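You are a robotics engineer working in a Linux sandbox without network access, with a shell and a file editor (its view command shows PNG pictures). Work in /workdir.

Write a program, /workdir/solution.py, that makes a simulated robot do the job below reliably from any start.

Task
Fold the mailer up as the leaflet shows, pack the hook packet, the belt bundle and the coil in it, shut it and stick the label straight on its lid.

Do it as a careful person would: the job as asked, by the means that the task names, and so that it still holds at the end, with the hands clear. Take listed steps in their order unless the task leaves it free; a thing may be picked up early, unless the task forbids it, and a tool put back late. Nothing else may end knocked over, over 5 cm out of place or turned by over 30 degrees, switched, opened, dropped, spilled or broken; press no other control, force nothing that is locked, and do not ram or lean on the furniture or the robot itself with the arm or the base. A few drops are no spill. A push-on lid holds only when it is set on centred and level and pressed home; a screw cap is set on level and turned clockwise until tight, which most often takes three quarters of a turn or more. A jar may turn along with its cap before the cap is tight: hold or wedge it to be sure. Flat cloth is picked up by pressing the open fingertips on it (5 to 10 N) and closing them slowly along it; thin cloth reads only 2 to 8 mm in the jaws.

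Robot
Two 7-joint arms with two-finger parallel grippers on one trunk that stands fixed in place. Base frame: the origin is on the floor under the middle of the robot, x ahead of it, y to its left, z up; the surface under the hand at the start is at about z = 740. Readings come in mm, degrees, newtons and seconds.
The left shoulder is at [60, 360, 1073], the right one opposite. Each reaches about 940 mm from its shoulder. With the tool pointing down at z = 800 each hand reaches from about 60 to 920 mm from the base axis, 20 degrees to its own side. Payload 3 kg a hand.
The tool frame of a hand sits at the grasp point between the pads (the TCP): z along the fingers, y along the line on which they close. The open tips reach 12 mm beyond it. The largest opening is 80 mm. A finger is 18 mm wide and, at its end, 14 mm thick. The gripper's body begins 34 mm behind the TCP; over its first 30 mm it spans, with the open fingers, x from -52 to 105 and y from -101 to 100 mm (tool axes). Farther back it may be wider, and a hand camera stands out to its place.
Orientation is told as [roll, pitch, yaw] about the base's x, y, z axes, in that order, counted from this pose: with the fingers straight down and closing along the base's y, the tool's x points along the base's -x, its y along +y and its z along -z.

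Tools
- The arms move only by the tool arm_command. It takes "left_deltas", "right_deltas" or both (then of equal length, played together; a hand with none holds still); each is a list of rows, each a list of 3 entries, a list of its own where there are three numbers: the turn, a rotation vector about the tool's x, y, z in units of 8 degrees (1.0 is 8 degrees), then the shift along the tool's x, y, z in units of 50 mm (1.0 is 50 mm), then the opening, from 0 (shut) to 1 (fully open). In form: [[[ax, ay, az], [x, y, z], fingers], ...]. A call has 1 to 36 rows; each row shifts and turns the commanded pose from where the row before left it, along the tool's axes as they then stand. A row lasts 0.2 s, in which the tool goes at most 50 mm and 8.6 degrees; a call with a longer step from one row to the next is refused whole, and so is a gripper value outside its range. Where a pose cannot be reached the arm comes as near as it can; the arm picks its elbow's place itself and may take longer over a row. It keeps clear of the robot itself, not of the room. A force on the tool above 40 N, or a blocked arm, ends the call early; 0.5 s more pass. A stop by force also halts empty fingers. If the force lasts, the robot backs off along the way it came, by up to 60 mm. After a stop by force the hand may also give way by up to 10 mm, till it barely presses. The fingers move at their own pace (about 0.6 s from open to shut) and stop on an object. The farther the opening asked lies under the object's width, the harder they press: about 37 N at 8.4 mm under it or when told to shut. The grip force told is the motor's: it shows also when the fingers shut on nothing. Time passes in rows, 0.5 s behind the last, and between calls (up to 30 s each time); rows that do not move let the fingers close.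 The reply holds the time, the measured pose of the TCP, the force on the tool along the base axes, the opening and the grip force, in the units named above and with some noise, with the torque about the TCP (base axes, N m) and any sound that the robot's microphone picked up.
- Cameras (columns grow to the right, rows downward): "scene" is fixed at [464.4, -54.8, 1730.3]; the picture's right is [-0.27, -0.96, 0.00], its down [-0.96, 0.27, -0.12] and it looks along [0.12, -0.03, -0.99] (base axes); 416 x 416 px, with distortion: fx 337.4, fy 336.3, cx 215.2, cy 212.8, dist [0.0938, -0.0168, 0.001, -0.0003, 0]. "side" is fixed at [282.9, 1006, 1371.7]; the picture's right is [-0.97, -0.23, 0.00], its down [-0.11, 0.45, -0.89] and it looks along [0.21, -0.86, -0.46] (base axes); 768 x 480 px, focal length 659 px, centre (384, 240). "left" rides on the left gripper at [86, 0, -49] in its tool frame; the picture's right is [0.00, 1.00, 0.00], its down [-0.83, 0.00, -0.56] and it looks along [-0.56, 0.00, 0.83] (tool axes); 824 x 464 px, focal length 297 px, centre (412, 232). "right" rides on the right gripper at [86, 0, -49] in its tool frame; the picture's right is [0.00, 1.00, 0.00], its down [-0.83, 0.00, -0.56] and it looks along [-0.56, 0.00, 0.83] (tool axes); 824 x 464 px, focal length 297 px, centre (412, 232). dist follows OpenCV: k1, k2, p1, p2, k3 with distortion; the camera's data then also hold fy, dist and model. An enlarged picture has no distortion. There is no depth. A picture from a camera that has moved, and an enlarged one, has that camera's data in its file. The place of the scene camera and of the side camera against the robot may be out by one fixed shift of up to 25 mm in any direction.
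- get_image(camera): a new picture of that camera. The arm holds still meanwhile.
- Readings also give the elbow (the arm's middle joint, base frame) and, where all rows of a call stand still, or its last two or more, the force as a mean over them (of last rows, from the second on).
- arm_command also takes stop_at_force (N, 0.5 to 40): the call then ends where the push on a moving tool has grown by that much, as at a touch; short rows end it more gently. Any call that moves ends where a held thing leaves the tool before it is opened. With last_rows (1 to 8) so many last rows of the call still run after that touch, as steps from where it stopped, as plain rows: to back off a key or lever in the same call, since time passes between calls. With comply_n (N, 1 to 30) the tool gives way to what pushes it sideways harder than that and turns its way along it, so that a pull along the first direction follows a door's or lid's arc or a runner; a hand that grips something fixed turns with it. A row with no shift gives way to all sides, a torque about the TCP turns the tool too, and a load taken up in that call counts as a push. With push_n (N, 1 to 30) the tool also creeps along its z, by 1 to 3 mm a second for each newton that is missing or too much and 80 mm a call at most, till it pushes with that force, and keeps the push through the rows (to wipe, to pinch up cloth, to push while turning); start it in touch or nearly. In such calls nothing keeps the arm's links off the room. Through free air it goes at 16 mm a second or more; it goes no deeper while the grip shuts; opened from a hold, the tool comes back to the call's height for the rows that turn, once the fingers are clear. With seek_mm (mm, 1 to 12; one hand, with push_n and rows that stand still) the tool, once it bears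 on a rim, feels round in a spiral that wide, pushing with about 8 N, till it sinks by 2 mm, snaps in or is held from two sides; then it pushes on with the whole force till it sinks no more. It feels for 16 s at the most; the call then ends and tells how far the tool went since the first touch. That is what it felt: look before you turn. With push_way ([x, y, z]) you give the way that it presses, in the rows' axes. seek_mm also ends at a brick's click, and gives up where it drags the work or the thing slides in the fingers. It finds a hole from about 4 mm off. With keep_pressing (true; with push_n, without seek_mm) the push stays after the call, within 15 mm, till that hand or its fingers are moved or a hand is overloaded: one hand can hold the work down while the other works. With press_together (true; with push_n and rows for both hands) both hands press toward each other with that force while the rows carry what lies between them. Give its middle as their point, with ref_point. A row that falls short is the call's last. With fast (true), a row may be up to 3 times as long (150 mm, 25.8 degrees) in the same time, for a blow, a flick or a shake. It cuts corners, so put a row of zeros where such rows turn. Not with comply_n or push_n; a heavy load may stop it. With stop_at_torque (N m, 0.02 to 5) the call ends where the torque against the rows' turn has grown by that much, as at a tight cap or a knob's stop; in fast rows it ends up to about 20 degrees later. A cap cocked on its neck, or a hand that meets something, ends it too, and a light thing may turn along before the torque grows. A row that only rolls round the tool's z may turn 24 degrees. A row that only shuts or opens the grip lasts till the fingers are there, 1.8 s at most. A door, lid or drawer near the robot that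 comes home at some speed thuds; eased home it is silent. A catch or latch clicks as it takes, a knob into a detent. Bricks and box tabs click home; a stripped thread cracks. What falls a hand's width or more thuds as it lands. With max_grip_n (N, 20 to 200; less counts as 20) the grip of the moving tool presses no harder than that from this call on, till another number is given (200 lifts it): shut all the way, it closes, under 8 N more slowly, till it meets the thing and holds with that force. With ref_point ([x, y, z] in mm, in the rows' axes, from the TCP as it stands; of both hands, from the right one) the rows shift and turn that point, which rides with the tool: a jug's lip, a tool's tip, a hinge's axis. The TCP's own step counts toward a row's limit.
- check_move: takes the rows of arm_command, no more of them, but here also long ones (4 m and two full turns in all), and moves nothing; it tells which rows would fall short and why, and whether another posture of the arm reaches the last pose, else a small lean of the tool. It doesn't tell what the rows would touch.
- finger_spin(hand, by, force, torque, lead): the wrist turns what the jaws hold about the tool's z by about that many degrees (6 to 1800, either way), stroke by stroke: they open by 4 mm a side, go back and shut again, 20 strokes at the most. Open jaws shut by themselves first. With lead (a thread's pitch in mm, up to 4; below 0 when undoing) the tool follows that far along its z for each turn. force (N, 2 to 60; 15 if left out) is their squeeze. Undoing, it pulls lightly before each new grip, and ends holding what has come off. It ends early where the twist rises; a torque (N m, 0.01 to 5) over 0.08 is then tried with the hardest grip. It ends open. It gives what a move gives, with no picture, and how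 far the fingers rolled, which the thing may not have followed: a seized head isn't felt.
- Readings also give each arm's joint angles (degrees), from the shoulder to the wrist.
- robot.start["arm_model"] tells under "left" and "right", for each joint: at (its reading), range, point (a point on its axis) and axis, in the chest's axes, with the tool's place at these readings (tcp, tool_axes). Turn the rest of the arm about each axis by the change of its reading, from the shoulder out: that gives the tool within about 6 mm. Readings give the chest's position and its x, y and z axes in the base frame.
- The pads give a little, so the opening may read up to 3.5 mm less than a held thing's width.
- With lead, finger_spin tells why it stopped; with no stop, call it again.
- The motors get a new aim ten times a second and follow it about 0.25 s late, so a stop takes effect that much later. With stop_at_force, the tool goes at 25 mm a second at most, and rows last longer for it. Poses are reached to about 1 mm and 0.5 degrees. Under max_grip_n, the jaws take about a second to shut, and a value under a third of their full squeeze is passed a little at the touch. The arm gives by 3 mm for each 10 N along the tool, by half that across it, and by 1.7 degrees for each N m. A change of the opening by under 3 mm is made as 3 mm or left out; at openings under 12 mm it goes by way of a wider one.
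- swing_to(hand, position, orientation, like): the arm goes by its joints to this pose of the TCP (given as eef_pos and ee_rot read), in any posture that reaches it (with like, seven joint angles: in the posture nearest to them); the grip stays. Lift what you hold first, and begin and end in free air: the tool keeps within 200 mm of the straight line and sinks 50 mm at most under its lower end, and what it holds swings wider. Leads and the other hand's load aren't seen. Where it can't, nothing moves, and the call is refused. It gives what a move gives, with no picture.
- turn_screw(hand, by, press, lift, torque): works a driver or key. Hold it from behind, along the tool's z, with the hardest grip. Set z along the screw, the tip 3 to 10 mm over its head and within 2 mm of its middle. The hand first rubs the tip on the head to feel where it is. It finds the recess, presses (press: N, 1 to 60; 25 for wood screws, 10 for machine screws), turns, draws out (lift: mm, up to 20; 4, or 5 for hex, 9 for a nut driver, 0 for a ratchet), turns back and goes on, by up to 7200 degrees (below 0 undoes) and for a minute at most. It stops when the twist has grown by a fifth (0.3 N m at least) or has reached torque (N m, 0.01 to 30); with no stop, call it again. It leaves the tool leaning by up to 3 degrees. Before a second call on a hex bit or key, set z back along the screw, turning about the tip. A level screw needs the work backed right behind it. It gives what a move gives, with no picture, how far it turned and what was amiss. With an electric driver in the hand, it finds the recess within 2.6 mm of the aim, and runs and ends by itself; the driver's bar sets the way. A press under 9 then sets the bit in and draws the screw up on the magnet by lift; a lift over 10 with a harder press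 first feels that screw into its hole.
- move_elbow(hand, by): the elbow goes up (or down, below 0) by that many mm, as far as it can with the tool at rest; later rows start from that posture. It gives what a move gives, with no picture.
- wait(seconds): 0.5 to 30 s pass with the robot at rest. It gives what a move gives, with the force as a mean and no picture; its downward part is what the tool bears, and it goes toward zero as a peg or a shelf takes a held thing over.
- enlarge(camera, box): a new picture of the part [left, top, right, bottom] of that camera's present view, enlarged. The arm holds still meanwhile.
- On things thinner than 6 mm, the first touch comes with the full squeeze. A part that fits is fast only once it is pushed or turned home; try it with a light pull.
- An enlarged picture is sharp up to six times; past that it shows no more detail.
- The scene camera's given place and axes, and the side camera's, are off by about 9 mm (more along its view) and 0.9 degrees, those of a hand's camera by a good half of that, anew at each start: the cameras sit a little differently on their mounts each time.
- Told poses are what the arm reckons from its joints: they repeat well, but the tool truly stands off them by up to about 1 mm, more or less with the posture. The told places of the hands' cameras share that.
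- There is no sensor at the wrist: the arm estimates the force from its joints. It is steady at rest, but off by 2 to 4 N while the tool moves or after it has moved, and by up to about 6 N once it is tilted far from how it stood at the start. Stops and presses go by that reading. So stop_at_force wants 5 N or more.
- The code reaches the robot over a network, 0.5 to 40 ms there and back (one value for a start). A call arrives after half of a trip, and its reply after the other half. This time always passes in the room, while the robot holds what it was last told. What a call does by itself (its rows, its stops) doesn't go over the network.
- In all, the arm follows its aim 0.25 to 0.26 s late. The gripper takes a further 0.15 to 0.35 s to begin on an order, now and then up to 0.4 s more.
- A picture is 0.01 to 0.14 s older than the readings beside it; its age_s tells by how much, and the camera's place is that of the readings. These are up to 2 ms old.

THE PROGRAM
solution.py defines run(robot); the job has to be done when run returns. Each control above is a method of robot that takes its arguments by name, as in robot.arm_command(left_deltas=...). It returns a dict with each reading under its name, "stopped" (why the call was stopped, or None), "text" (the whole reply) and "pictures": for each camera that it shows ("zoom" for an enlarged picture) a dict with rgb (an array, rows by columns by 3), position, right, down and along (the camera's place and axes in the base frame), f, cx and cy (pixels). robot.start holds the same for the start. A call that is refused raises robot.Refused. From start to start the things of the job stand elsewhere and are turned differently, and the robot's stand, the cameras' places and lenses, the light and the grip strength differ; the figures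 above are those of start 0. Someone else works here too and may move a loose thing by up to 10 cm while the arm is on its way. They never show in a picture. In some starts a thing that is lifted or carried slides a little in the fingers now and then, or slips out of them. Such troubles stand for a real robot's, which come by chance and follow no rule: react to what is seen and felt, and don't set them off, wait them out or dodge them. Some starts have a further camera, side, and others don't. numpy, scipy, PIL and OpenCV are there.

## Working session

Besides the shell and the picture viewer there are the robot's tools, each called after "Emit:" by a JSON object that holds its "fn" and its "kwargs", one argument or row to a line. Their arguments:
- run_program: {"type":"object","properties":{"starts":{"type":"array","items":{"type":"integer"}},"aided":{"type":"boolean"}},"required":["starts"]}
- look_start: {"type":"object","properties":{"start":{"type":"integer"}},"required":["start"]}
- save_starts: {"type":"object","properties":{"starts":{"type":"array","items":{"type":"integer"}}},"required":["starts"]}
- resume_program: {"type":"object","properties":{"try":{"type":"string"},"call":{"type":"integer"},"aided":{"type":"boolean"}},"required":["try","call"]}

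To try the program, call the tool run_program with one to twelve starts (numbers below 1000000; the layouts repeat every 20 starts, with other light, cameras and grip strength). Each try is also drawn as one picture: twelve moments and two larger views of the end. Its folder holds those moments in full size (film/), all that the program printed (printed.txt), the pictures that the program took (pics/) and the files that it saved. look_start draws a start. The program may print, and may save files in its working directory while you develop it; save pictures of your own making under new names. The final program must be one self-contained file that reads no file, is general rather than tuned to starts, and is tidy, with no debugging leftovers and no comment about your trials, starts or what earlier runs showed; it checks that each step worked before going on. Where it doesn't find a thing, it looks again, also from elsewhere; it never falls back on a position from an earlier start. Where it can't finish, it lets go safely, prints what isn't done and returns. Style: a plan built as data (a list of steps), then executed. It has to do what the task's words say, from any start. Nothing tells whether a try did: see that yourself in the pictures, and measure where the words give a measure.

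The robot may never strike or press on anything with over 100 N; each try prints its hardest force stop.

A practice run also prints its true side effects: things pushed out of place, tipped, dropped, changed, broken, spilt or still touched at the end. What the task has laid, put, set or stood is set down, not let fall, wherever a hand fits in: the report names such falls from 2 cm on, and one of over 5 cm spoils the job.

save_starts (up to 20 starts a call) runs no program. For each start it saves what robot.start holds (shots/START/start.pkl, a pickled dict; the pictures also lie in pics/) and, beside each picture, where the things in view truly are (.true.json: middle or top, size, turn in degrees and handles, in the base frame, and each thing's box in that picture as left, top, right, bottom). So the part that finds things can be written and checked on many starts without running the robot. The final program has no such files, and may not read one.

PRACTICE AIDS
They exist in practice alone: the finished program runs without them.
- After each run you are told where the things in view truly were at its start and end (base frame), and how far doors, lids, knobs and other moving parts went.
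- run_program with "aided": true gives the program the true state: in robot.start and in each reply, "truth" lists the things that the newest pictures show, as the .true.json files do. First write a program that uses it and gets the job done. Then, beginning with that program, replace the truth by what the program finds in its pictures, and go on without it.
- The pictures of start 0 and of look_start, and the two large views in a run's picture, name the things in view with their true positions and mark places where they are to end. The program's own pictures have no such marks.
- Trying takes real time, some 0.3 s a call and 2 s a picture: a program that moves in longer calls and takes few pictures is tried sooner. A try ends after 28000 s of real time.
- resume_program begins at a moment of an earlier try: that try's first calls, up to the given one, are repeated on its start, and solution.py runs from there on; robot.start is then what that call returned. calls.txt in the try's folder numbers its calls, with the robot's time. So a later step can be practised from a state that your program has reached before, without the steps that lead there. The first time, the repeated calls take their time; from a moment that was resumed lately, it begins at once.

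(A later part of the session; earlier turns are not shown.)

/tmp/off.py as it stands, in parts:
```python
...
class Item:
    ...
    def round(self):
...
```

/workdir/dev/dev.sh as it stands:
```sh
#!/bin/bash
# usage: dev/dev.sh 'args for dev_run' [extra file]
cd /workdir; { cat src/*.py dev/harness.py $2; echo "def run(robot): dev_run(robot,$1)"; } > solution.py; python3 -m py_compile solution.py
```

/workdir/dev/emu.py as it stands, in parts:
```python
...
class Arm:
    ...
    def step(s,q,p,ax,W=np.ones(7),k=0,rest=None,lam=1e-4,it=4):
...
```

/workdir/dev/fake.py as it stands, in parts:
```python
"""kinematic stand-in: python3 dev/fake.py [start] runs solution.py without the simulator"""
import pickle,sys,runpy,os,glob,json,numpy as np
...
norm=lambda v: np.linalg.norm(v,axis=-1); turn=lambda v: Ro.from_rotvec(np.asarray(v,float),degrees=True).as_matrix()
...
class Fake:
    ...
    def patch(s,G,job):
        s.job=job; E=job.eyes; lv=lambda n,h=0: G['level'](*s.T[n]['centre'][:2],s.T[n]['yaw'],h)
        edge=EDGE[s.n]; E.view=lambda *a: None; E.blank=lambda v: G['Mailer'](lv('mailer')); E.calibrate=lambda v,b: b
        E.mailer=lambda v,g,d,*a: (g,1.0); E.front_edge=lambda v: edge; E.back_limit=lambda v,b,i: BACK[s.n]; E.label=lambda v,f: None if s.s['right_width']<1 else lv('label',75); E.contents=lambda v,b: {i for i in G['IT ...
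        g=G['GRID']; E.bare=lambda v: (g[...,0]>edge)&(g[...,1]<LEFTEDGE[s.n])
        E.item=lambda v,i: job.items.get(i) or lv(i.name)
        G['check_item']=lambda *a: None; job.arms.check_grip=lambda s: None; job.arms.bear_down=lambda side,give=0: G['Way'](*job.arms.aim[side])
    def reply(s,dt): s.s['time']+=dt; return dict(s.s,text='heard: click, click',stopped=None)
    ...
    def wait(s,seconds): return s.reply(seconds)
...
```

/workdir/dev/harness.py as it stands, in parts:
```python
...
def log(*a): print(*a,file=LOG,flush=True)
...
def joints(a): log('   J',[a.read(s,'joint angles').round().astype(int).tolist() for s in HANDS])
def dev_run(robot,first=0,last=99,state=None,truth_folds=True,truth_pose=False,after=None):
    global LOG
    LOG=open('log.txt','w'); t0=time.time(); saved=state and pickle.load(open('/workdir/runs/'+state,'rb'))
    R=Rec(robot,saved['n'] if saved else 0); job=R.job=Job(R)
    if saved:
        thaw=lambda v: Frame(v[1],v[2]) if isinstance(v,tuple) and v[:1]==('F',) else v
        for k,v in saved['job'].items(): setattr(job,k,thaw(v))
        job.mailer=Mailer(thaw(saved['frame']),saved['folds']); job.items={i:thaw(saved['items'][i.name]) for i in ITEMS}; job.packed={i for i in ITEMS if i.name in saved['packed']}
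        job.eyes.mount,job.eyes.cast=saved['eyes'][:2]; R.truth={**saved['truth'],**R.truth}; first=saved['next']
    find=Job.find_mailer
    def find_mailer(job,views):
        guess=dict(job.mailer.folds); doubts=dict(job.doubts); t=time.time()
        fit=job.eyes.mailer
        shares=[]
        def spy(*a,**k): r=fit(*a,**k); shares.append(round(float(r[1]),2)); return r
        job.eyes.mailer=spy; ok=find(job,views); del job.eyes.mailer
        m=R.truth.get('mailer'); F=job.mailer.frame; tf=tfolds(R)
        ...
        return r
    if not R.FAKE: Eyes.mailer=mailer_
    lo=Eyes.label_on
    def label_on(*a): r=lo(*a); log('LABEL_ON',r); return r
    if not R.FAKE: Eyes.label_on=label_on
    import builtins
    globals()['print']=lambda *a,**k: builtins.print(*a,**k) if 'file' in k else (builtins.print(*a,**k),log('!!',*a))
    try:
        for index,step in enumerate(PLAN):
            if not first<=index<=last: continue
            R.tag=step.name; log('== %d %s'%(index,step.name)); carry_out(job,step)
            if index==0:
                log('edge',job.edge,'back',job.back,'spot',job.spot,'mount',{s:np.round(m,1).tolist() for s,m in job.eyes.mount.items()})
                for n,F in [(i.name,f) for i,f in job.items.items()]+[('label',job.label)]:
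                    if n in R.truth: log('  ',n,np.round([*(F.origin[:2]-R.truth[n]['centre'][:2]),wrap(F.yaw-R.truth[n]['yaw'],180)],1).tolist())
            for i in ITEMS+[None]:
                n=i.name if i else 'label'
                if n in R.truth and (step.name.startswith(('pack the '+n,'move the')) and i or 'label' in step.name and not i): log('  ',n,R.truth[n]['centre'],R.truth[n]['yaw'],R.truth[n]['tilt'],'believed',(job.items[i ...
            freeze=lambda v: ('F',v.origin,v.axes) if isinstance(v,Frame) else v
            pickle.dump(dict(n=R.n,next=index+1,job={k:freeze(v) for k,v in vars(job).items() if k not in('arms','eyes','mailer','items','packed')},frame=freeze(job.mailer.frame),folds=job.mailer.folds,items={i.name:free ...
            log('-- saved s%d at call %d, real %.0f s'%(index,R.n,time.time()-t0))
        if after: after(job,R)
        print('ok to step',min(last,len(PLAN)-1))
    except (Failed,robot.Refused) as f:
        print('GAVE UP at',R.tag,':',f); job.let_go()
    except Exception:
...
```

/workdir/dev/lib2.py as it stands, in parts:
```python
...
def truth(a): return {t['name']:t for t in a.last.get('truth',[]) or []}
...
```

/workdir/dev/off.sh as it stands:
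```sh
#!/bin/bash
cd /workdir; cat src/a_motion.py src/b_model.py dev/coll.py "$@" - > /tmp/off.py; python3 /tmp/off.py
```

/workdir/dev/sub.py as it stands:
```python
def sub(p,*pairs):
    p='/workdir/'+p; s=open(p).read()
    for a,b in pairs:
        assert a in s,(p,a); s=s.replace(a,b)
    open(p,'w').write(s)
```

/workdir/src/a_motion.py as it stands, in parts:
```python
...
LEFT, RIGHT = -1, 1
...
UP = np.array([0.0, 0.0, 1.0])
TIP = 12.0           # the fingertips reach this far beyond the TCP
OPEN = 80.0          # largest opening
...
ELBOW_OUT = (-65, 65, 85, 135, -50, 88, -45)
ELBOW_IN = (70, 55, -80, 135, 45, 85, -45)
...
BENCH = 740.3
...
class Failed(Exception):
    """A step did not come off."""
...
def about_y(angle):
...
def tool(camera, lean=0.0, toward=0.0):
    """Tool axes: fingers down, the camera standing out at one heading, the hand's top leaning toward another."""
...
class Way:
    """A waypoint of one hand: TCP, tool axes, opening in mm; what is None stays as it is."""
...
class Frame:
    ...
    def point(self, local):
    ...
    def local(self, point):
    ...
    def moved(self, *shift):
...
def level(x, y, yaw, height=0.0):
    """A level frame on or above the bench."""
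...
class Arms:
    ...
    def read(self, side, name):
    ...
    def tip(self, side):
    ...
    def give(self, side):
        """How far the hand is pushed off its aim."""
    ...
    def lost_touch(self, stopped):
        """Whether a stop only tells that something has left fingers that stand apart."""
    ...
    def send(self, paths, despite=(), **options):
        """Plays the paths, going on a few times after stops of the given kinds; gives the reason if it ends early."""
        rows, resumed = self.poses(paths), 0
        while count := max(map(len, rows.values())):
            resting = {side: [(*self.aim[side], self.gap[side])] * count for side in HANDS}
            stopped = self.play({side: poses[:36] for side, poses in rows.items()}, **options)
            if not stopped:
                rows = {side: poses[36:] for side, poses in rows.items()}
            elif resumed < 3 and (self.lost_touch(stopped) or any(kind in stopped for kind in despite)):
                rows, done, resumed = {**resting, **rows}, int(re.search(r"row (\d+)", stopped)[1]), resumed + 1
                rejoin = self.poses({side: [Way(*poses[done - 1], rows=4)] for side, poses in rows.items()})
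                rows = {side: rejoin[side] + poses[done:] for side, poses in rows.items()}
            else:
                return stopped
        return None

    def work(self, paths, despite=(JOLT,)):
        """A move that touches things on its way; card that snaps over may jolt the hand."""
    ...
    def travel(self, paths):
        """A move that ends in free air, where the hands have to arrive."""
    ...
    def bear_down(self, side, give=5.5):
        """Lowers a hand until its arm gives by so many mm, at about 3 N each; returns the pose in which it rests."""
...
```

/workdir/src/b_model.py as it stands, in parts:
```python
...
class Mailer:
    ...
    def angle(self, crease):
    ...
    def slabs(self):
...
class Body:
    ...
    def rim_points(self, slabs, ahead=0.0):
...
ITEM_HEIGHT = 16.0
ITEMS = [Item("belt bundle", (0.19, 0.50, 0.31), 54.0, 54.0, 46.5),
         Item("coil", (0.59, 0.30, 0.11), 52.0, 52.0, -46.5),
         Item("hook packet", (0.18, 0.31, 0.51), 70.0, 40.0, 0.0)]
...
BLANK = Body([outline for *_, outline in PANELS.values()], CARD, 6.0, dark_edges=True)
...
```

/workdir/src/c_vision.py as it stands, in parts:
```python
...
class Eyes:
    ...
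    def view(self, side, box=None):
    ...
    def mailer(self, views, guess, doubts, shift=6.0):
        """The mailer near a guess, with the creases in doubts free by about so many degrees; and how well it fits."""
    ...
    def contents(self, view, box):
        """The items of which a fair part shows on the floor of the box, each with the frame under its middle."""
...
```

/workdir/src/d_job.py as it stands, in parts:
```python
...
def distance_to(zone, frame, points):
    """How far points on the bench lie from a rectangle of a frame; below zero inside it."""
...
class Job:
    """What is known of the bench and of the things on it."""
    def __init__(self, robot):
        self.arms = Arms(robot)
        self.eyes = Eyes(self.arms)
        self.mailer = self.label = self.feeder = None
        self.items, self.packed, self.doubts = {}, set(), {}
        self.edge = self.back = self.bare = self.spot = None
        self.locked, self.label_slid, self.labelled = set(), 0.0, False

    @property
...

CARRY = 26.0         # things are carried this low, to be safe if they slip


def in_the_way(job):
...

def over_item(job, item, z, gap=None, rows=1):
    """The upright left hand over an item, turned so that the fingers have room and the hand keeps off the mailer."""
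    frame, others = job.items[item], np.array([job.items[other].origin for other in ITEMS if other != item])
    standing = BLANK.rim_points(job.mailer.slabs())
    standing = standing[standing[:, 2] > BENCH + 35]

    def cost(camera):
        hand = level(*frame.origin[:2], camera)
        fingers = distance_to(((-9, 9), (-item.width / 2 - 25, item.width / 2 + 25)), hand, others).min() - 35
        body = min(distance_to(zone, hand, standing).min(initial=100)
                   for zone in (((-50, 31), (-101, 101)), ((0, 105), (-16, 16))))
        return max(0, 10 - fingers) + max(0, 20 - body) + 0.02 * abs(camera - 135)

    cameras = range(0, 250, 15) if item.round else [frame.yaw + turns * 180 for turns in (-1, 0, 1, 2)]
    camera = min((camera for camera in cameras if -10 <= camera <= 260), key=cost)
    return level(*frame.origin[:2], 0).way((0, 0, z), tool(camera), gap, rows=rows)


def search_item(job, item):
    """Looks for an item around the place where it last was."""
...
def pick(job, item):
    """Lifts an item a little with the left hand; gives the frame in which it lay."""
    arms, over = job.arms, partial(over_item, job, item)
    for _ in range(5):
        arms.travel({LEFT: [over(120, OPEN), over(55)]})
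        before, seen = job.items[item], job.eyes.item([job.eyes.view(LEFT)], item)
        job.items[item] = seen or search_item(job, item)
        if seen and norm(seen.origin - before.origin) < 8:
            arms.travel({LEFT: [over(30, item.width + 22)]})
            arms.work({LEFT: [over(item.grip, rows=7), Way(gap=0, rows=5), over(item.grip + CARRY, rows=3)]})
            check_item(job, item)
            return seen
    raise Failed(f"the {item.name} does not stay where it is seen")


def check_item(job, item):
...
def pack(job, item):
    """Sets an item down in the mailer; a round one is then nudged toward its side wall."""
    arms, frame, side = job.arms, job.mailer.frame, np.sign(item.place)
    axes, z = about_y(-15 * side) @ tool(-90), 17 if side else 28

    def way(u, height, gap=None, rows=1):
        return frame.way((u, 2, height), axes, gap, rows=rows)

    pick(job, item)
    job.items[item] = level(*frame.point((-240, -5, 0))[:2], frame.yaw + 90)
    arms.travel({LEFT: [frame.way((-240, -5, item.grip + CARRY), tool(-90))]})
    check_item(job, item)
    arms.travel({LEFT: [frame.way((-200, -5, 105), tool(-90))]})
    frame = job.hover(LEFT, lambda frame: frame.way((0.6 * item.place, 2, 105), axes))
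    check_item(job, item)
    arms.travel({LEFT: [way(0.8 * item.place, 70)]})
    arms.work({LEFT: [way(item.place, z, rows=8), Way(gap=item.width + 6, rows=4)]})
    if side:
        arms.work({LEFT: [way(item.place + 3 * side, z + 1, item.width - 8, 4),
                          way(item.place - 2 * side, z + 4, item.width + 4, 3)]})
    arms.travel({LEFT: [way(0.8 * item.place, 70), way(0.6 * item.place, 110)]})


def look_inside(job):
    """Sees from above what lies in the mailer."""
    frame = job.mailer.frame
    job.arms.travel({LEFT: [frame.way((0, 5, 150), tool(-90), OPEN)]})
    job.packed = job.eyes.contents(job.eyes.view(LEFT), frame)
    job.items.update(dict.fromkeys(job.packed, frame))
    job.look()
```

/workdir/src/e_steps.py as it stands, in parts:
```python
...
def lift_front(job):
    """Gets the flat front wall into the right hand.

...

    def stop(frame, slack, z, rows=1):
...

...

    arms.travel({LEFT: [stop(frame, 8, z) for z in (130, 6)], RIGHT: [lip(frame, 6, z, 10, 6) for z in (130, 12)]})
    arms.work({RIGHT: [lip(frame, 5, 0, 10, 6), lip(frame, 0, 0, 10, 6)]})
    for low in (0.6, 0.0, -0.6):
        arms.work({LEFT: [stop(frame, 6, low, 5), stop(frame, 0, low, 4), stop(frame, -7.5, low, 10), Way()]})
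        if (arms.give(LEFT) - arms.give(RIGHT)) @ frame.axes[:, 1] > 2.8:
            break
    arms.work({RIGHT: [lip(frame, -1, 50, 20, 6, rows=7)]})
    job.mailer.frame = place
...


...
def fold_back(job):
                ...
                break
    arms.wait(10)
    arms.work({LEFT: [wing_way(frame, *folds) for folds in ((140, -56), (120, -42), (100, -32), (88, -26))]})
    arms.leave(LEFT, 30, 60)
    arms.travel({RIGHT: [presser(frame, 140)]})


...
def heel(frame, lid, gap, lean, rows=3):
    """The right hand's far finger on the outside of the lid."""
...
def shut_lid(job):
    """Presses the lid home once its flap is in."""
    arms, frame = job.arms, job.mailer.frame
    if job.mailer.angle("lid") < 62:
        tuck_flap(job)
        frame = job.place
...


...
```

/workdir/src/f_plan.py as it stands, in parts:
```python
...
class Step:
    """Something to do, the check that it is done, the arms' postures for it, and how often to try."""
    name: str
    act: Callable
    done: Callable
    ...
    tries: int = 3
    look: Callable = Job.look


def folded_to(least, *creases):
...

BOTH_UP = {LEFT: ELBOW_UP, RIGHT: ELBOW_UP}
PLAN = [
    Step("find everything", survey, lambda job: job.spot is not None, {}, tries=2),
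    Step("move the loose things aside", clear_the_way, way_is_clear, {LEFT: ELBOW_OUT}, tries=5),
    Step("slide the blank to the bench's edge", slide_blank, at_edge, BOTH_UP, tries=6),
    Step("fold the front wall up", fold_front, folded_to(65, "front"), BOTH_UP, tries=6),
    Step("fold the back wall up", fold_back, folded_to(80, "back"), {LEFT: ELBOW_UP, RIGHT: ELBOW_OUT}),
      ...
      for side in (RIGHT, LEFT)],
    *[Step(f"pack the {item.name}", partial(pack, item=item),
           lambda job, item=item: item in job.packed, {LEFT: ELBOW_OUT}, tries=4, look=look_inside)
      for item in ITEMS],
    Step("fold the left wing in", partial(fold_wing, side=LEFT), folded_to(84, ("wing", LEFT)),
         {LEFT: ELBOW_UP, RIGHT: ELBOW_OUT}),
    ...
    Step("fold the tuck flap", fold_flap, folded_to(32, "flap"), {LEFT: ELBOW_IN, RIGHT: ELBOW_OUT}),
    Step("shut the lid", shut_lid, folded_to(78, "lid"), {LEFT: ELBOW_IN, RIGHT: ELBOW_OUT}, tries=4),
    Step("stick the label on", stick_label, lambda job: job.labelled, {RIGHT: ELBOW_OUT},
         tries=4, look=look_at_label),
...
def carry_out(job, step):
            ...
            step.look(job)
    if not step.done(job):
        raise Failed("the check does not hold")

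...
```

```bash
cd /workdir; python3 - <<'E'
exec(open('/workdir/dev/sub.py').read())
sub('src/b_model.py',
 ('54.0, 54.0, 46.5)','54.0, 54.0, 49.5)'),('52.0, 52.0, -46.5)','52.0, 52.0, -49.5)'))
sub('src/a_motion.py',
 ('''            elif resumed < 3 and (self.lost_touch(stopped) or any(kind in stopped for kind in despite)):
''','''            elif resumed < (10 if self.lost_touch(stopped) else 3 * any(kind in stopped for kind in despite)):
'''))
sub('src/d_job.py',
 ('''        self.locked, self.label_slid, self.labelled = set(), 0.0, False
''','''        self.locked, self.label_slid = set(), 0.0
        self.shut = self.labelled = False
'''),
 ('''def over_item(job, item, z, gap=None, rows=1):
    """The upright left hand over an item, turned so that the fingers have room and the hand keeps off the mailer."""
    frame, others = job.items[item], np.array([job.items[other].origin for other in ITEMS if other != item])
    standing = BLANK.rim_points(job.mailer.slabs())
    standing = standing[standing[:, 2] > BENCH + 35]

    def cost(camera):
        hand = level(*frame.origin[:2], camera)
        fingers = distance_to(((-9, 9), (-item.width / 2 - 25, item.width / 2 + 25)), hand, others).min() - 35
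        body = min(distance_to(zone, hand, standing).min(initial=100)
                   for zone in (((-50, 31), (-101, 101)), ((0, 105), (-16, 16))))
        return max(0, 10 - fingers) + max(0, 20 - body) + 0.02 * abs(camera - 135)

    cameras = range(0, 250, 15) if item.round else [frame.yaw + turns * 180 for turns in (-1, 0, 1, 2)]
    camera = min((camera for camera in cameras if -10 <= camera <= 260), key=cost)
    return level(*frame.origin[:2], 0).way((0, 0, z), tool(camera), gap, rows=rows)
''','''def room_for_hand(job, hand):
    """How far the body of a hand that stands on the bench, its camera along the frame's first axis, is from the mailer."""
    standing = BLANK.rim_points(job.mailer.slabs())
    return min(distance_to(zone, hand, standing[standing[:, 2] > BENCH + 35]).min(initial=100)
               for zone in (((-50, 31), (-101, 101)), ((0, 105), (-16, 16))))


def hand_for(job, item):
    """That frame for taking an item, turned so that the fingers have room and the hand keeps off the mailer."""
    frame, others = job.items[item], np.array([job.items[other].origin for other in ITEMS if other != item])

    def cost(camera):
        hand = level(*frame.origin[:2], camera)
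        fingers = distance_to(((-9, 9), (-item.width / 2 - 25, item.width / 2 + 25)), hand, others).min() - 35
        return max(0, 10 - fingers) + max(0, 20 - room_for_hand(job, hand)) + 0.02 * abs(camera - 135)

    cameras = range(0, 250, 15) if item.round else [frame.yaw + turns * 180 for turns in (-1, 0, 1, 2)]
    return level(*frame.origin[:2], min((camera for camera in cameras if -10 <= camera <= 260), key=cost))


def drag(job, start, end, lean):
    """Presses the left fingertips on an item and slides it between two places in the mailer's frame."""
    arms, frame = job.arms, job.mailer.frame

    def way(place, z, rows=1):
        return frame.way((*place, z), about_y(lean) @ tool(-90), 0, at=(0, 0, TIP), rows=rows)

    arms.travel({LEFT: [way(start, 130), way(start, 50)]})
    if not arms.send({LEFT: [way(start, 14, 20)]}, stop_at_force=6):
        raise Failed("there is nothing under the fingers")
    arms.bear_down(LEFT, 2.5)
    z = arms.aim[LEFT][0][2] - way(start, 0).point[2]
    arms.work({LEFT: [way(end, z, 12), Way()]})
    arms.travel({LEFT: [way(end, z + 15, 3), way(end, 130)]})
'''),
 ('''    arms, over = job.arms, partial(over_item, job, item)
    for _ in range(5):
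        arms.travel({LEFT: [over(120, OPEN), over(55)]})
        before, seen = job.items[item], job.eyes.item([job.eyes.view(LEFT)], item)
        job.items[item] = seen or search_item(job, item)
        if seen and norm(seen.origin - before.origin) < 8:
            arms.travel({LEFT: [over(30, item.width + 22)]})
            arms.work({LEFT: [over(item.grip, rows=7), Way(gap=0, rows=5), over(item.grip + CARRY, rows=3)]})
            check_item(job, item)
            return seen
    raise Failed(f"the {item.name} does not stay where it is seen")
''','''    def over(z, gap=None, rows=1):
        return hand_for(job, item).way((0, 0, z), tool(0), gap, rows=rows)

    arms = job.arms
    for _ in range(6):
        arms.travel({LEFT: [over(120, OPEN), over(55)]})
        before, seen = job.items[item], job.eyes.item([job.eyes.view(LEFT)], item)
        job.items[item] = seen or search_item(job, item)
        if not seen or norm(seen.origin - before.origin) > 8:
            continue
        if room_for_hand(job, hand_for(job, item)) > 3:
            arms.travel({LEFT: [over(30, item.width + 22)]})
            arms.work({LEFT: [over(item.grip, rows=7), Way(gap=0, rows=5), over(item.grip + CARRY, rows=3)]})
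            check_item(job, item)
            return seen
        u, v, _ = job.mailer.frame.local(seen.origin)
        drag(job, (min(u + 13, -120), v), (STAGING[0] + 13, STAGING[1]), -22)
        job.items[item] = level(*job.mailer.frame.point((*STAGING, 0))[:2], seen.yaw)
    raise Failed(f"the {item.name} does not stay where it is seen")
'''),
 ('''CARRY = 26.0         # things are carried this low, to be safe if they slip
''','''CARRY = 26.0         # things are carried this low, to be safe if they slip
STAGING = (-240, -5)  # beside the mailer's left wall, where they are lifted from
'''),
 ('''    arms, frame, side = job.arms, job.mailer.frame, np.sign(item.place)
    axes, z = about_y(-15 * side) @ tool(-90), 17 if side else 28
''','''    arms, frame, side = job.arms, job.mailer.frame, np.sign(item.place)
    axes, place, z = about_y(-15 * side) @ tool(-90), item.place - 3 * side, 17 if side else 28
'''),
 ('''    job.items[item] = level(*frame.point((-240, -5, 0))[:2], frame.yaw + 90)
    arms.travel({LEFT: [frame.way((-240, -5, item.grip + CARRY), tool(-90))]})
''','''    job.items[item] = level(*frame.point((*STAGING, 0))[:2], frame.yaw + 90)
    arms.travel({LEFT: [frame.way((*STAGING, item.grip + CARRY), tool(-90))]})
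'''),
 ('''frame.way((0.6 * item.place, 2, 105), axes))''','''frame.way((0.6 * place, 2, 105), axes))'''),
 ('''    arms.travel({LEFT: [way(0.8 * item.place, 70)]})
    arms.work({LEFT: [way(item.place, z, rows=8), Way(gap=item.width + 6, rows=4)]})
    if side:
        arms.work({LEFT: [way(item.place + 3 * side, z + 1, item.width - 8, 4),
                          way(item.place - 2 * side, z + 4, item.width + 4, 3)]})
    arms.travel({LEFT: [way(0.8 * item.place, 70), way(0.6 * item.place, 110)]})
''','''    arms.travel({LEFT: [way(0.8 * place, 70)]})
    arms.work({LEFT: [way(place, z, rows=8), Way(gap=item.width + 6, rows=4)]})
    if side:
        arms.work({LEFT: [way(place, z + 1, item.width - 7, 4), way(place - 2 * side, z + 4, item.width + 4, 3)]})
    arms.travel({LEFT: [way(0.8 * place, 70), way(0.6 * place, 110)]})


def strays(job):
    """The packed items that lie where a wing, the flap or another item would come down on them."""
    places = {item: job.mailer.frame.local(job.items[item].origin)[:2] for item in ITEMS if item in job.packed}
    return {item: (u, v) for item, (u, v) in places.items()
            if abs(u) + item.width / 2 > 81 or abs(u - item.place) > 15 or v - item.length / 2 < -47}


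def tidy(job):
    """Slides a stray item to its place, as far as the hand has room between the walls."""
    item, (u, v) = next(iter(strays(job).items()))
    side = np.sign(u if abs(u) > 12 else item.place or u) or LEFT
    start = np.array([side * np.clip(side * u + 21, 26, 70), np.clip(v, -18, 2)])
    end = (side * np.clip(side * (start[0] + item.place - u), 26, 70), np.clip(start[1] - v, -18, 2))
    drag(job, start, end, -15 * side)
'''),
 ('''    job.packed = job.eyes.contents(job.eyes.view(LEFT), frame)
    job.items.update(dict.fromkeys(job.packed, frame))
''','''    found = job.eyes.contents(job.eyes.view(LEFT), frame)
    job.packed = set(found)
    job.items.update(found)
'''))
sub('src/e_steps.py',
 ('''    arms.travel({LEFT: [stop(frame, 8, z) for z in (130, 6)], RIGHT''','''    arms.travel({LEFT: [stop(frame, 8, z) for z in (130, 9)], RIGHT'''),
 ('''    for low in (0.6, 0.0, -0.6):
        arms.work({LEFT: [stop(frame, 6, low, 5), stop(frame, 0, low, 4), stop(frame, -7.5, low, 10), Way()]})
        if (arms.give(LEFT) - arms.give(RIGHT)) @ frame.axes[:, 1] > 2.8:
            break
''','''    for low in (0.0, -0.7, -1.4):
        arms.work({LEFT: [stop(frame, 8, 6, 2), stop(frame, 6, low + 0.5, 5), stop(frame, 0, low + 0.5, 4),
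                          stop(frame, -7.5, low, 10), Way()]})
        if (arms.give(LEFT) - arms.give(RIGHT)) @ frame.axes[:, 1] > 2.8:
            break
        arms.work({LEFT: [stop(frame, -7.5, 6, 2)]})
'''),
 ('''    arms, frame = job.arms, job.mailer.frame
    if job.mailer.angle("lid") < 62:
''','''    arms, frame = job.arms, job.mailer.frame.moved(-52, 0, 0)
    if job.mailer.angle("lid") < 62:
'''),
 ('''    arms.wait(10)
    arms.travel({RIGHT: [Way(arms.aim[RIGHT][0] + 90 * UP)]})
''','''    arms.wait(10)
    job.shut = arms.tip(RIGHT)[2] < heel(frame, 95, 78, 0).point[2] - TIP + 5
    arms.travel({RIGHT: [Way(arms.aim[RIGHT][0] + 90 * UP)]})
'''))
sub('src/f_plan.py',
 ('''    """Something to do, the check that it is done, the arms' postures for it, and how often to try."""''',
  '''    """Something to do, the check that it is done, the arms' postures for it, and how often to try.

    The job may still come off after a step that is not vital has failed."""'''),
 ('''    look: Callable = Job.look
''','''    look: Callable = Job.look
    vital: bool = True
'''),
 ('''BOTH_UP = {''','''def packing(item):
    return [Step(f"pack the {item.name}", partial(pack, item=item), lambda job: item in job.packed,
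                 {LEFT: ELBOW_OUT}, tries=5, look=look_inside),
            Step(f"settle the {item.name} in its place", tidy, lambda job: not strays(job),
                 {LEFT: ELBOW_OUT}, look=look_inside, vital=False)]


BOTH_UP = {'''),
 ('''    *[Step(f"pack the {item.name}", partial(pack, item=item),
           lambda job, item=item: item in job.packed, {LEFT: ELBOW_OUT}, tries=4, look=look_inside)
      for item in ITEMS],
''','''    *[step for item in ITEMS for step in packing(item)],
'''),
 ('''folded_to(65, "front"), BOTH_UP, tries=6)''','''folded_to(65, "front"), BOTH_UP, tries=8)'''),
 ('''    Step("shut the lid", shut_lid, folded_to(78, "lid"), {LEFT: ELBOW_IN, RIGHT: ELBOW_OUT}, tries=4),
''','''    Step("shut the lid", shut_lid, lambda job: job.shut and job.mailer.angle("lid") > 78,
         {LEFT: ELBOW_IN, RIGHT: ELBOW_OUT}, tries=4),
'''),
 ('''    if not step.done(job):
        raise''','''    if step.vital and not step.done(job):
        raise'''))
sub('dev/fake.py',
 ("E.contents=lambda v,b: {i for i in G['ITEMS'] if","E.contents=lambda v,b: {i:b.moved(i.place,0,0) for i in G['ITEMS'] if"))
E
grep -n "for low in" -A8 src/e_steps.py
```

```text
32:    for low in (0.0, -0.7, -1.4):
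33-        arms.work({LEFT: [stop(frame, 8, 6, 2), stop(frame, 6, low + 0.5, 5), stop(frame, 0, low + 0.5, 4),
34-                          stop(frame, -7.5, low, 10), Way()]})
35-        if (arms.give(LEFT) - arms.give(RIGHT)) @ frame.axes[:, 1] > 2.8:
36-            break
37-        arms.work({LEFT: [stop(frame, -7.5, 6, 2)]})
38-    arms.work({RIGHT: [lip(frame, -1, 50, 20, 6, rows=7)]})
39-    job.mailer.frame = place
40-    arms.work({LEFT: [stop(place, -7.5, low, 14)], RIGHT: [lip(place, -1, 50, 48, 6)]})
```

```bash
cd /workdir; python3 - <<'E'
exec(open('/workdir/dev/sub.py').read())
sub('src/e_steps.py',
 ('''        arms.work({LEFT: [stop(frame, -7.5, 6, 2)]})
''','''        arms.work({LEFT: [stop(frame, -7.5, 6, 2)]})
    else:
        raise Failed("the finger slips over the blank's far edge")
'''))
sub('dev/harness.py',
 ("truth_pose=False,after=None):","truth_pose=False,after=None,go=None,before=None):"),
 ("first=saved['next']","first=go or saved['next']"),
 ("    try:\n        for index,step in enumerate(PLAN):","    try:\n        if before: before(job,R)\n        for index,step in enumerate(PLAN):"),
 ("step.name.startswith(('pack the '+n,'move the'))","step.name.startswith(('pack the','settle','move the','shut'))"))
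E
cat > dev/e8.py <<'E'

S=os.getcwd().split('start')[-1]
def before(job,R):
    if S=='79': job.items[ITEMS[2]]=level(*job.mailer.frame.point((*STAGING,0))[:2],job.mailer.frame.yaw+90)
    look_inside(job); log('ITEMS',{i.name:job.mailer.frame.local(f.origin).round(1).tolist() for i,f in job.items.items()},'strays',[i.name for i in strays(job)])
_drag=drag
def drag(job,start,end,lean):
    log('DRAG',np.round(start,1),np.round(end,1),lean)
    try: _drag(job,start,end,lean)
    finally:
        R=job.arms.robot; m=R.truth['mailer']; F=level(*m['centre'][:2],m['yaw'])
        log('  true',{i.name:F.local(R.truth[i.name]['centre']).round(1).tolist() for i in ITEMS if i.name in R.truth})
E
dev/dev.sh ''; timeout 500 python3 dev/fake.py 7 16 2>&1 | tail -12
dev/dev.sh "state='086_start%s/s10.pkl'%S,go=12 if S=='76' else 13,last=14,before=before,truth_folds=False" dev/e8.py
```

```text
GAVE UP at fold the front wall up : the check does not hold
7 robot time 435 spot (np.int64(475), 0)
Trouble at 'fold the front wall up': the finger slips over the blank's far edge
Trouble at 'fold the front wall up': the finger slips over the blank's far edge
Trouble at 'fold the front wall up': the finger slips over the blank's far edge
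Trouble at 'fold the front wall up': the finger slips over the blank's far edge
Trouble at 'fold the front wall up': the finger slips over the blank's far edge
Trouble at 'fold the front wall up': the finger slips over the blank's far edge
Trouble at 'fold the front wall up': the finger slips over the blank's far edge
Trouble at 'fold the front wall up': the finger slips over the blank's far edge
GAVE UP at fold the front wall up : the check does not hold
16 robot time 406 spot (np.int64(510), 130)
```

```bash
cd /workdir; python3 - <<'E'
exec(open('/workdir/dev/sub.py').read())
sub('dev/fake.py',("job.arms.check_grip=lambda s: None;","job.arms.check_grip=lambda s: None; job.arms.give=lambda side: G['np'].array([-1.5*side,0,0]);"))
E
dev/dev.sh ''; timeout 500 python3 dev/fake.py 7 16 2>&1 | tail -12
dev/dev.sh "state='086_start%s/s10.pkl'%S,go=12 if S=='76' else 13,last=14,before=before,truth_folds=False" dev/e8.py; sed -n '254,260p' runs/086_start79/calls.txt | cut -c1-100
```

```text
ok to step 19
7 robot time 794 spot (np.int64(460), -10)
ok to step 19
16 robot time 766 spot (np.int64(460), -10)
254 627.6 s get_image
255 631.7 s arm_command
256 631.8 s get_image
257 631.9 s get_image
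258 633.9 s swing_to
259 638.3 s arm_command
260 638.3 s get_image
```

Emit:
{"fn": "resume_program", "kwargs": {
  "try": "086_start76",
  "call": 241,
  "aided": true
}}

```text
start 76: the program ran to its end; ended at 783 s after 91 calls; force stops 1, the hardest at 40 N; side effects: none; picture: runs/087_start76/film.png
truly, at the start (base frame, mm): mailer middle [545.0, -76.0, 741.0], turned -48.0 degrees; hook packet middle [800.0, 319.0, 748.0], turned -174.0 degrees; mailer inside top [548.0, -74.0, 743.0], turned -48.0 degrees; belt bundle middle [548.0, 352.0, 748.0], turned 126.0 degrees; coil middle [490.0, 163.0, 748.0], turned -12.0 degrees; label middle [498.0, -383.0, 815.0], turned -110.0 degrees; mailer right front ear middle [562.0, -227.0, 741.0], turned to -0.0 degrees (shut 90.0, open 0.0); mailer front wall middle [479.0, -135.0, 741.0], turned to 0.0 degrees (shut 90.0, open 0.0); mailer right outer wall middle [637.0, -179.0, 741.0], turned to -0.0 degrees (shut 90.0, open 0.0); mailer right wall top middle [662.0, -207.0, 741.0], turned to 0.0 degrees (shut 90.0, open 0.0); mailer right inner wall middle [687.0, -235.0, 741.0], turned to 0.0 degrees (shut 90.0, open 0.0); label feeder middle [534.0, -396.0, 777.0], turned -110.0 degrees; mailer left lid wing middle [597.0, 128.0, 741.0], turned to 0.0 degrees (shut 90.0, open 0.0); mailer right back ear middle [692.0, -110.0, 741.0], turned to 0.0 degrees (shut 90.0, open 0.0); mailer back wall middle [611.0, -17.0, 741.0], turned to -0.0 degrees (shut 90.0, open 0.0); mailer left back ear middle [527.0, 74.0, 741.0], turned to 0.0 degrees (shut 90.0, open 0.0)
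truly, at the end (base frame, mm): mailer middle [528.0, 103.0, 741.0], turned -89.0 degrees; hook packet middle [529.0, 102.0, 751.0], turned -179.0 degrees; mailer inside top [532.0, 103.0, 743.0], turned -89.0 degrees; belt bundle middle [526.0, 53.0, 751.0], turned 169.0 degrees; coil middle [525.0, 166.0, 751.0], turned -32.0 degrees; label middle [498.0, -383.0, 815.0], turned -110.0 degrees; mailer right lid wing middle [611.0, -13.0, 855.0], turned to 1.2 degrees (shut 90.0, open 0.0); mailer left lid wing middle [607.0, 222.0, 856.0], turned to 3.1 degrees (shut 90.0, open 0.0); mailer right wall top middle [530.0, 3.0, 811.0], turned to 81.2 degrees (shut 90.0, open 0.0); mailer tuck flap middle [653.0, 105.0, 927.0], turned to 0.7 degrees (shut 90.0, open 0.0); mailer left wall top middle [526.0, 203.0, 811.0], turned to 84.4 degrees (shut 90.0, open 0.0); mailer right outer wall middle [530.0, 0.0, 776.0], turned to 89.7 degrees (shut 90.0, open 0.0); mailer lid middle [610.0, 105.0, 855.0], turned to -30.8 degrees (shut 90.0, open 0.0); mailer right back ear middle [560.0, 4.0, 775.0], turned to 89.5 degrees (shut 90.0, open 0.0); mailer right inner wall middle [530.0, 7.0, 778.0], turned to 98.1 degrees (shut 90.0, open 0.0); mailer left outer wall middle [526.0, 207.0, 776.0], turned to 89.6 degrees (shut 90.0, open 0.0)
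truly, parts that move: mailer right front ear turns from 90 (shut) to 0 (open) degrees: -0 at the start, -0 to 163.2 on the way, 89.5 at the end; mailer front wall turns from 90 (shut) to 0 (open) degrees: 0 at the start, 0 to 126.4 on the way, 89.9 at the end; mailer right outer wall turns from 90 (shut) to 0 (open) degrees: -0 at the start, -7.5 to 90.3 on the way, 89.7 at the end; mailer right wall top turns from 90 (shut) to 0 (open) degrees: 0 at the start, -0.6 to 99.1 on the way, 81.2 at the end; mailer right inner wall turns from 90 (shut) to 0 (open) degrees: 0 at the start, 0 to 110.4 on the way, 98.1 at the end; mailer left lid wing turns from 90 (shut) to 0 (open) degrees: 0 at the start, -2 to 24.5 on the way, 3.1 at the end; mailer right back ear turns from 90 (shut) to 0 (open) degrees: 0 at the start, -65.7 to 148 on the way, 89.5 at the end; mailer back wall turns from 90 (shut) to 0 (open) degrees: -0 at the start, -0.7 to 92.6 on the way, 89.4 at the end
ok to step 14
```

Emit:
{"fn": "resume_program", "kwargs": {
  "try": "086_start79",
  "call": 257,
  "aided": true
}}

```text
start 79: the program ran to its end; ended at 759 s after 64 calls; force stops 0; side effects: none; picture: runs/088_start79/film.png
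truly, at the start (base frame, mm): mailer middle [523.0, -183.0, 741.0], turned -68.0 degrees; hook packet middle [551.0, 221.0, 748.0], turned -56.0 degrees; mailer inside top [527.0, -182.0, 743.0], turned -68.0 degrees; belt bundle middle [562.0, 104.0, 748.0], turned -146.0 degrees; coil middle [437.0, 148.0, 748.0], turned -70.0 degrees; label middle [535.0, -510.0, 815.0], turned -81.0 degrees; mailer right outer wall middle [575.0, -311.0, 741.0], turned to -0.0 degrees (shut 90.0, open 0.0); mailer right wall top middle [589.0, -346.0, 741.0], turned to 0.0 degrees (shut 90.0, open 0.0); mailer right back ear middle [650.0, -265.0, 741.0], turned to 0.0 degrees (shut 90.0, open 0.0); mailer right inner wall middle [603.0, -381.0, 741.0], turned to 0.0 degrees (shut 90.0, open 0.0); mailer right front ear middle [489.0, -331.0, 741.0], turned to -0.0 degrees (shut 90.0, open 0.0); mailer back wall middle [606.0, -150.0, 741.0], turned to -0.0 degrees (shut 90.0, open 0.0); mailer right lid wing middle [730.0, -227.0, 741.0], turned to 0.0 degrees (shut 90.0, open 0.0); label feeder middle [573.0, -504.0, 777.0], turned -81.0 degrees; mailer left lid wing middle [642.0, -9.0, 741.0], turned to 0.0 degrees (shut 90.0, open 0.0); mailer front wall middle [441.0, -216.0, 741.0], turned to 0.0 degrees (shut 90.0, open 0.0)
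truly, at the end (base frame, mm): mailer middle [485.0, -12.0, 741.0], turned -90.0 degrees; hook packet middle [485.0, -14.0, 751.0], turned 0.0 degrees; mailer inside top [489.0, -12.0, 743.0], turned -90.0 degrees; belt bundle middle [483.0, -65.0, 751.0], turned -102.0 degrees; coil middle [483.0, 40.0, 751.0], turned -24.0 degrees; label middle [535.0, -510.0, 815.0], turned -81.0 degrees; mailer right lid wing middle [566.0, -130.0, 855.0], turned to 1.2 degrees (shut 90.0, open 0.0); mailer left lid wing middle [565.0, 105.0, 856.0], turned to 3.9 degrees (shut 90.0, open 0.0); mailer tuck flap middle [610.0, -12.0, 927.0], turned to 0.8 degrees (shut 90.0, open 0.0); mailer right wall top middle [485.0, -113.0, 811.0], turned to 84.6 degrees (shut 90.0, open 0.0); mailer left wall top middle [485.0, 88.0, 811.0], turned to 81.7 degrees (shut 90.0, open 0.0); mailer lid middle [567.0, -12.0, 855.0], turned to -30.6 degrees (shut 90.0, open 0.0); mailer right outer wall middle [485.0, -116.0, 776.0], turned to 89.6 degrees (shut 90.0, open 0.0); mailer right back ear middle [515.0, -113.0, 775.0], turned to 89.5 degrees (shut 90.0, open 0.0); mailer right inner wall middle [485.0, -109.0, 777.0], turned to 94.8 degrees (shut 90.0, open 0.0); mailer left outer wall middle [485.0, 91.0, 776.0], turned to 89.6 degrees (shut 90.0, open 0.0)
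truly, parts that move: mailer right outer wall turns from 90 (shut) to 0 (open) degrees: -0 at the start, -3.9 to 90.4 on the way, 89.6 at the end; mailer right wall top turns from 90 (shut) to 0 (open) degrees: 0 at the start, -0.6 to 99.3 on the way, 84.6 at the end; mailer right back ear turns from 90 (shut) to 0 (open) degrees: 0 at the start, -67.8 to 148.8 on the way, 89.5 at the end; mailer right inner wall turns from 90 (shut) to 0 (open) degrees: 0 at the start, 0 to 109 on the way, 94.8 at the end; mailer right front ear turns from 90 (shut) to 0 (open) degrees: -0 at the start, -0.9 to 161.9 on the way, 89.5 at the end; mailer back wall turns from 90 (shut) to 0 (open) degrees: -0 at the start, -1 to 92.6 on the way, 89.3 at the end; mailer right lid wing turns from 90 (shut) to 0 (open) degrees: 0 at the start, 0 to 9.1 on the way, 1.2 at the end; mailer left lid wing turns from 90 (shut) to 0 (open) degrees: 0 at the start, -1.5 to 24 on the way, 3.9 at the end
ok to step 14
```

```bash
cd /workdir; for r in 087_start76 088_start79; do sed -E 's/J\[[^]]*\] ?//g' runs/$r/log.txt | grep -E "drag|DRAG|true \{|ITEMS|!!|==|believed|bear" | cut -c1-170 | head -50; done
```

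```text
ITEMS {'belt bundle': [49.8, -0.5, 0.0], 'coil': [-65.1, -7.1, 0.0], 'hook packet': [-322.7, 189.5, 0.0]} strays ['coil']
== 12 settle the coil in its place
DRAG [-70.   -7.1] [-54.4   0. ] 15.0
248 617.0 drag:1152/drag L[-2,1,0] w0.0 >504,127,741 y-90 t0 Lfe=90
249 621.2 drag:1153/drag L[-2,0,0] w0.0 m8 >504,127,741 y-90 t0  stopped in row 18 (left hand): the force on the tool changed by as much as was asked; the commanded pose 
250 622.5 bear_down:319/drag L[-4,2,8] w0.0 m2 >504,127,741 y-90 t0 
251 625.7 drag:1157/drag L[-6,2,14] w0.0 m2 >507,123,741 y-90 t0 
252 627.8 drag:1158/drag L[0,0,1] w0.0 >507,123,741 y-90 t0 
  true {'belt bundle': [52.0, -0.0, 10.7], 'coil': [-63.0, -1.0, 10.7], 'hook packet': [-327.0, 184.0, 7.7]}
DRAG [-70.   -8.8] [-58.   0.] 15.0
259 640.1 drag:1152/drag L[-1,1,-1] w0.0 >507,123,741 y-90 t0 
260 644.1 drag:1153/drag L[-3,1,2] w0.0 m8 >507,123,741 y-90 t0  stopped in row 17 (left hand): the force on the tool changed by as much as was asked; the commanded pose 
261 645.5 bear_down:319/drag L[-4,2,7] w0.0 m2 >507,123,741 y-90 t0 
262 648.7 drag:1157/drag L[-4,2,7] w0.0 m2 >510,120,741 y-90 t0 
263 650.9 drag:1158/drag L[0,0,1] w0.0 >510,120,741 y-90 t0 
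  true {'belt bundle': [51.0, -0.0, 10.7], 'coil': [-63.0, -1.0, 10.7], 'hook packet': [-330.0, 181.0, 7.7]}
DRAG [-70.   -8.7] [-58.7   0. ] 15.0
270 663.2 drag:1152/drag L[-1,-2,2] w0.0 >510,120,741 y-90 t0 
271 667.4 drag:1153/drag L[-2,0,2] w0.0 m8 >510,120,741 y-90 t0  stopped in row 18 (left hand): the force on the tool changed by as much as was asked; the commanded pose 
272 668.7 bear_down:319/drag L[-4,1,10] w0.0 m2 >510,120,741 y-90 t0 
273 670.2 drag:1157/drag L[-1,-1,3] w2.9 m10 >512,116,741 y-90 t0  stopped in row 6 (left hand): the force on the tool passed its limit at 40 N (the readings are from aft
274 673.0 drag:1157/drag L[-4,3,15] w0.0 m3 R[2,0,0] w79.8 >517,113,741 y-89 t0 
275 675.1 drag:1158/drag L[1,-2,1] w0.0 m2 >517,112,741 y-89 t0 
276 676.0 drag:1158/drag L[1,-2,1] w0.0 m2 >517,112,741 y-89 t0 
277 677.0 drag:1158/drag L[0,-1,1] w0.0 >517,112,741 y-89 t0 
  true {'belt bundle': [50.0, -1.9, 10.7], 'coil': [-63.0, -0.9, 10.7], 'hook packet': [-334.9, 179.9, 7.7]}
   belt bundle [516.0, 62.0, 751.0] 169.0 0 believed [515.  63. 740.]
   coil [515.0, 175.0, 751.0] -33.0 180 believed [513. 176. 740.]
   hook packet [691.0, 450.0, 748.0] -174.0 0 believed [690. 450. 740.]
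== 13 pack the hook packet
   belt bundle [516.0, 62.0, 751.0] 169.0 0 believed [515.  63. 740.]
   coil [515.0, 175.0, 751.0] -33.0 180 believed [506. 173. 740.]
   hook packet [518.0, 111.0, 751.0] -179.0 0 believed [516. 112. 740.]
== 14 settle the hook packet in its place
DRAG [-70.   -9.2] [-59.1   0. ] 15.0
301 720.0 drag:1152/drag L[-2,0,1] w0.0 >517,112,741 y-89 t0 
302 724.3 drag:1153/drag L[-1,-2,1] w0.0 m8 >517,112,741 y-89 t0  stopped in row 19 (left hand): the force on the tool changed by as much as was asked; the commanded pose
303 725.6 bear_down:319/drag L[-4,2,14] w0.0 m2 >517,112,741 y-89 t0 
304 728.8 drag:1157/drag L[-5,1,11] w0.0 m2 >521,109,741 y-89 t0 
305 730.9 drag:1158/drag L[0,0,0] w0.0 >521,109,741 y-89 t0 
  true {'belt bundle': [51.0, -1.9, 10.7], 'coil': [-63.0, -0.9, 10.7], 'hook packet': [1.0, 1.0, 10.7]}
DRAG [-70.  -9.] [-58.2   0. ] 15.0
312 743.0 drag:1152/drag L[-1,-1,2] w0.0 >521,109,741 y-89 t0 
313 747.4 drag:1153/drag L[0,-1,0] w0.0 m8 >521,109,741 y-89 t0  stopped in row 19 (left hand): the force on the tool changed by as much as was asked; the commanded pose 
314 748.7 bear_down:319/drag L[-2,1,8] w0.0 m2 >521,109,741 y-89 t0 
315 751.8 drag:1157/drag L[-4,1,12] w0.0 m2 >525,106,741 y-89 t0 
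316 754.0 drag:1158/drag L[0,0,1] w0.0 >525,106,741 y-89 t0 
  true {'belt bundle': [51.0, -1.9, 10.7], 'coil': [-63.0, -0.9, 10.7], 'hook packet': [1.0, 1.0, 10.7]}
DRAG [-70.   -5.9] [-57.9   0. ] 15.0
323 766.2 drag:1152/drag L[-3,-1,2] w0.0 >525,106,741 y-89 t0 
ITEMS {'belt bundle': [51.7, -0.3, 0.0], 'coil': [-42.8, 20.1, 0.0], 'hook packet': [-240.0, -4.9, 0.0]} strays []
== 13 pack the hook packet
DRAG [-162.9   -2.6] [-227   -5] -22
253 652.6 drag:1152/drag L[-1,-1,2] w0.0 >482,-1,741 y-90 t0 
254 656.9 drag:1153/drag L[-2,0,4] w0.0 m7 >482,-1,741 y-90 t0  stopped in row 18 (left hand): the force on the tool changed by as much as was asked; the commanded pose n
255 658.2 bear_down:319/drag L[-3,0,9] w0.0 m3 >482,-1,741 y-90 t0 
256 661.4 drag:1157/drag L[-1,-4,7] w0.0 m3 >482,-1,741 y-90 t0 
257 663.5 drag:1158/drag L[-1,-1,1] w0.0 >482,-1,741 y-90 t0 
  true {'belt bundle': [52.0, -1.0, 10.7], 'coil': [-53.0, -1.0, 10.7], 'hook packet': [-238.0, -9.0, 7.7]}
   belt bundle [481.0, -53.0, 751.0] -102.0 0 believed [482. -54. 740.]
   coil [481.0, 52.0, 751.0] -25.0 0 believed [485.  68. 740.]
   hook packet [482.0, -3.0, 751.0] 0.0 0 believed [484.  -2. 740.]
== 14 settle the hook packet in its place
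DRAG [-70.   2.] [-49.9  -1.1] 15.0
275 695.8 drag:1152/drag L[0,0,2] w0.0 >482,-1,741 y-90 t0 
276 699.9 drag:1153/drag L[-1,0,2] w0.0 m9 >482,-1,741 y-90 t0  stopped in row 18 (left hand): the force on the tool changed by as much as was asked; the commanded pose n
277 701.3 bear_down:319/drag L[-2,2,7] w0.0 m2 >482,-1,741 y-90 t0 
278 704.4 drag:1157/drag L[-2,6,12] w0.0 m2 >483,-7,741 y-90 t0 
279 706.6 drag:1158/drag L[0,0,-1] w0.0 >483,-7,741 y-90 t0 
  true {'belt bundle': [53.0, -2.0, 10.7], 'coil': [-53.0, -2.0, 10.7], 'hook packet': [1.0, -0.0, 10.7]}
DRAG [-70.   -2.5] [-56.7   0. ] 15.0
286 718.8 drag:1152/drag L[-1,0,1] w0.0 >483,-7,741 y-90 t0 
287 723.0 drag:1153/drag L[-1,0,3] w0.0 m9 >483,-7,741 y-90 t0  stopped in row 18 (left hand): the force on the tool changed by as much as was asked; the commanded pose n
288 724.4 bear_down:319/drag L[-2,2,8] w0.0 m2 >483,-7,741 y-90 t0 
289 727.5 drag:1157/drag L[-2,2,8] w0.0 m2 >484,-10,741 y-90 t0 
290 729.7 drag:1158/drag L[1,-2,0] w0.0 >484,-10,741 y-90 t0 
  true {'belt bundle': [52.0, -2.0, 10.7], 'coil': [-53.0, -2.0, 10.7], 'hook packet': [1.0, -0.0, 10.7]}
DRAG [-70.    0.5] [-56.1   0. ] 15.0
297 742.0 drag:1152/drag L[-2,0,2] w0.0 >484,-10,741 y-90 t0 
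298 746.1 drag:1153/drag L[1,-1,4] w0.0 m9 >484,-10,741 y-90 t0  stopped in row 18 (left hand): the force on the tool changed by as much as was asked; the commanded pose 
299 747.5 bear_down:319/drag L[-1,2,8] w0.0 m2 >484,-10,741 y-90 t0 
300 750.7 drag:1157/drag L[-1,4,8] w0.0 m2 >485,-12,741 y-90 t0 
301 752.8 drag:1158/drag L[0,-1,-1] w0.0 >485,-12,741 y-90 t0 
  true {'belt bundle': [53.0, -2.0, 10.7], 'coil': [-52.0, -2.0, 10.7], 'hook packet': [2.0, -0.0, 10.7]}
   belt bundle [483.0, -65.0, 751.0] -102.0 0 believed [484. -65. 740.]
   coil [483.0, 40.0, 751.0] -24.0 0 believed [496.  39. 740.]
   hook packet [485.0, -14.0, 751.0] 0.0 0 believed [486. -15. 740.]
!! ok to step 14
```

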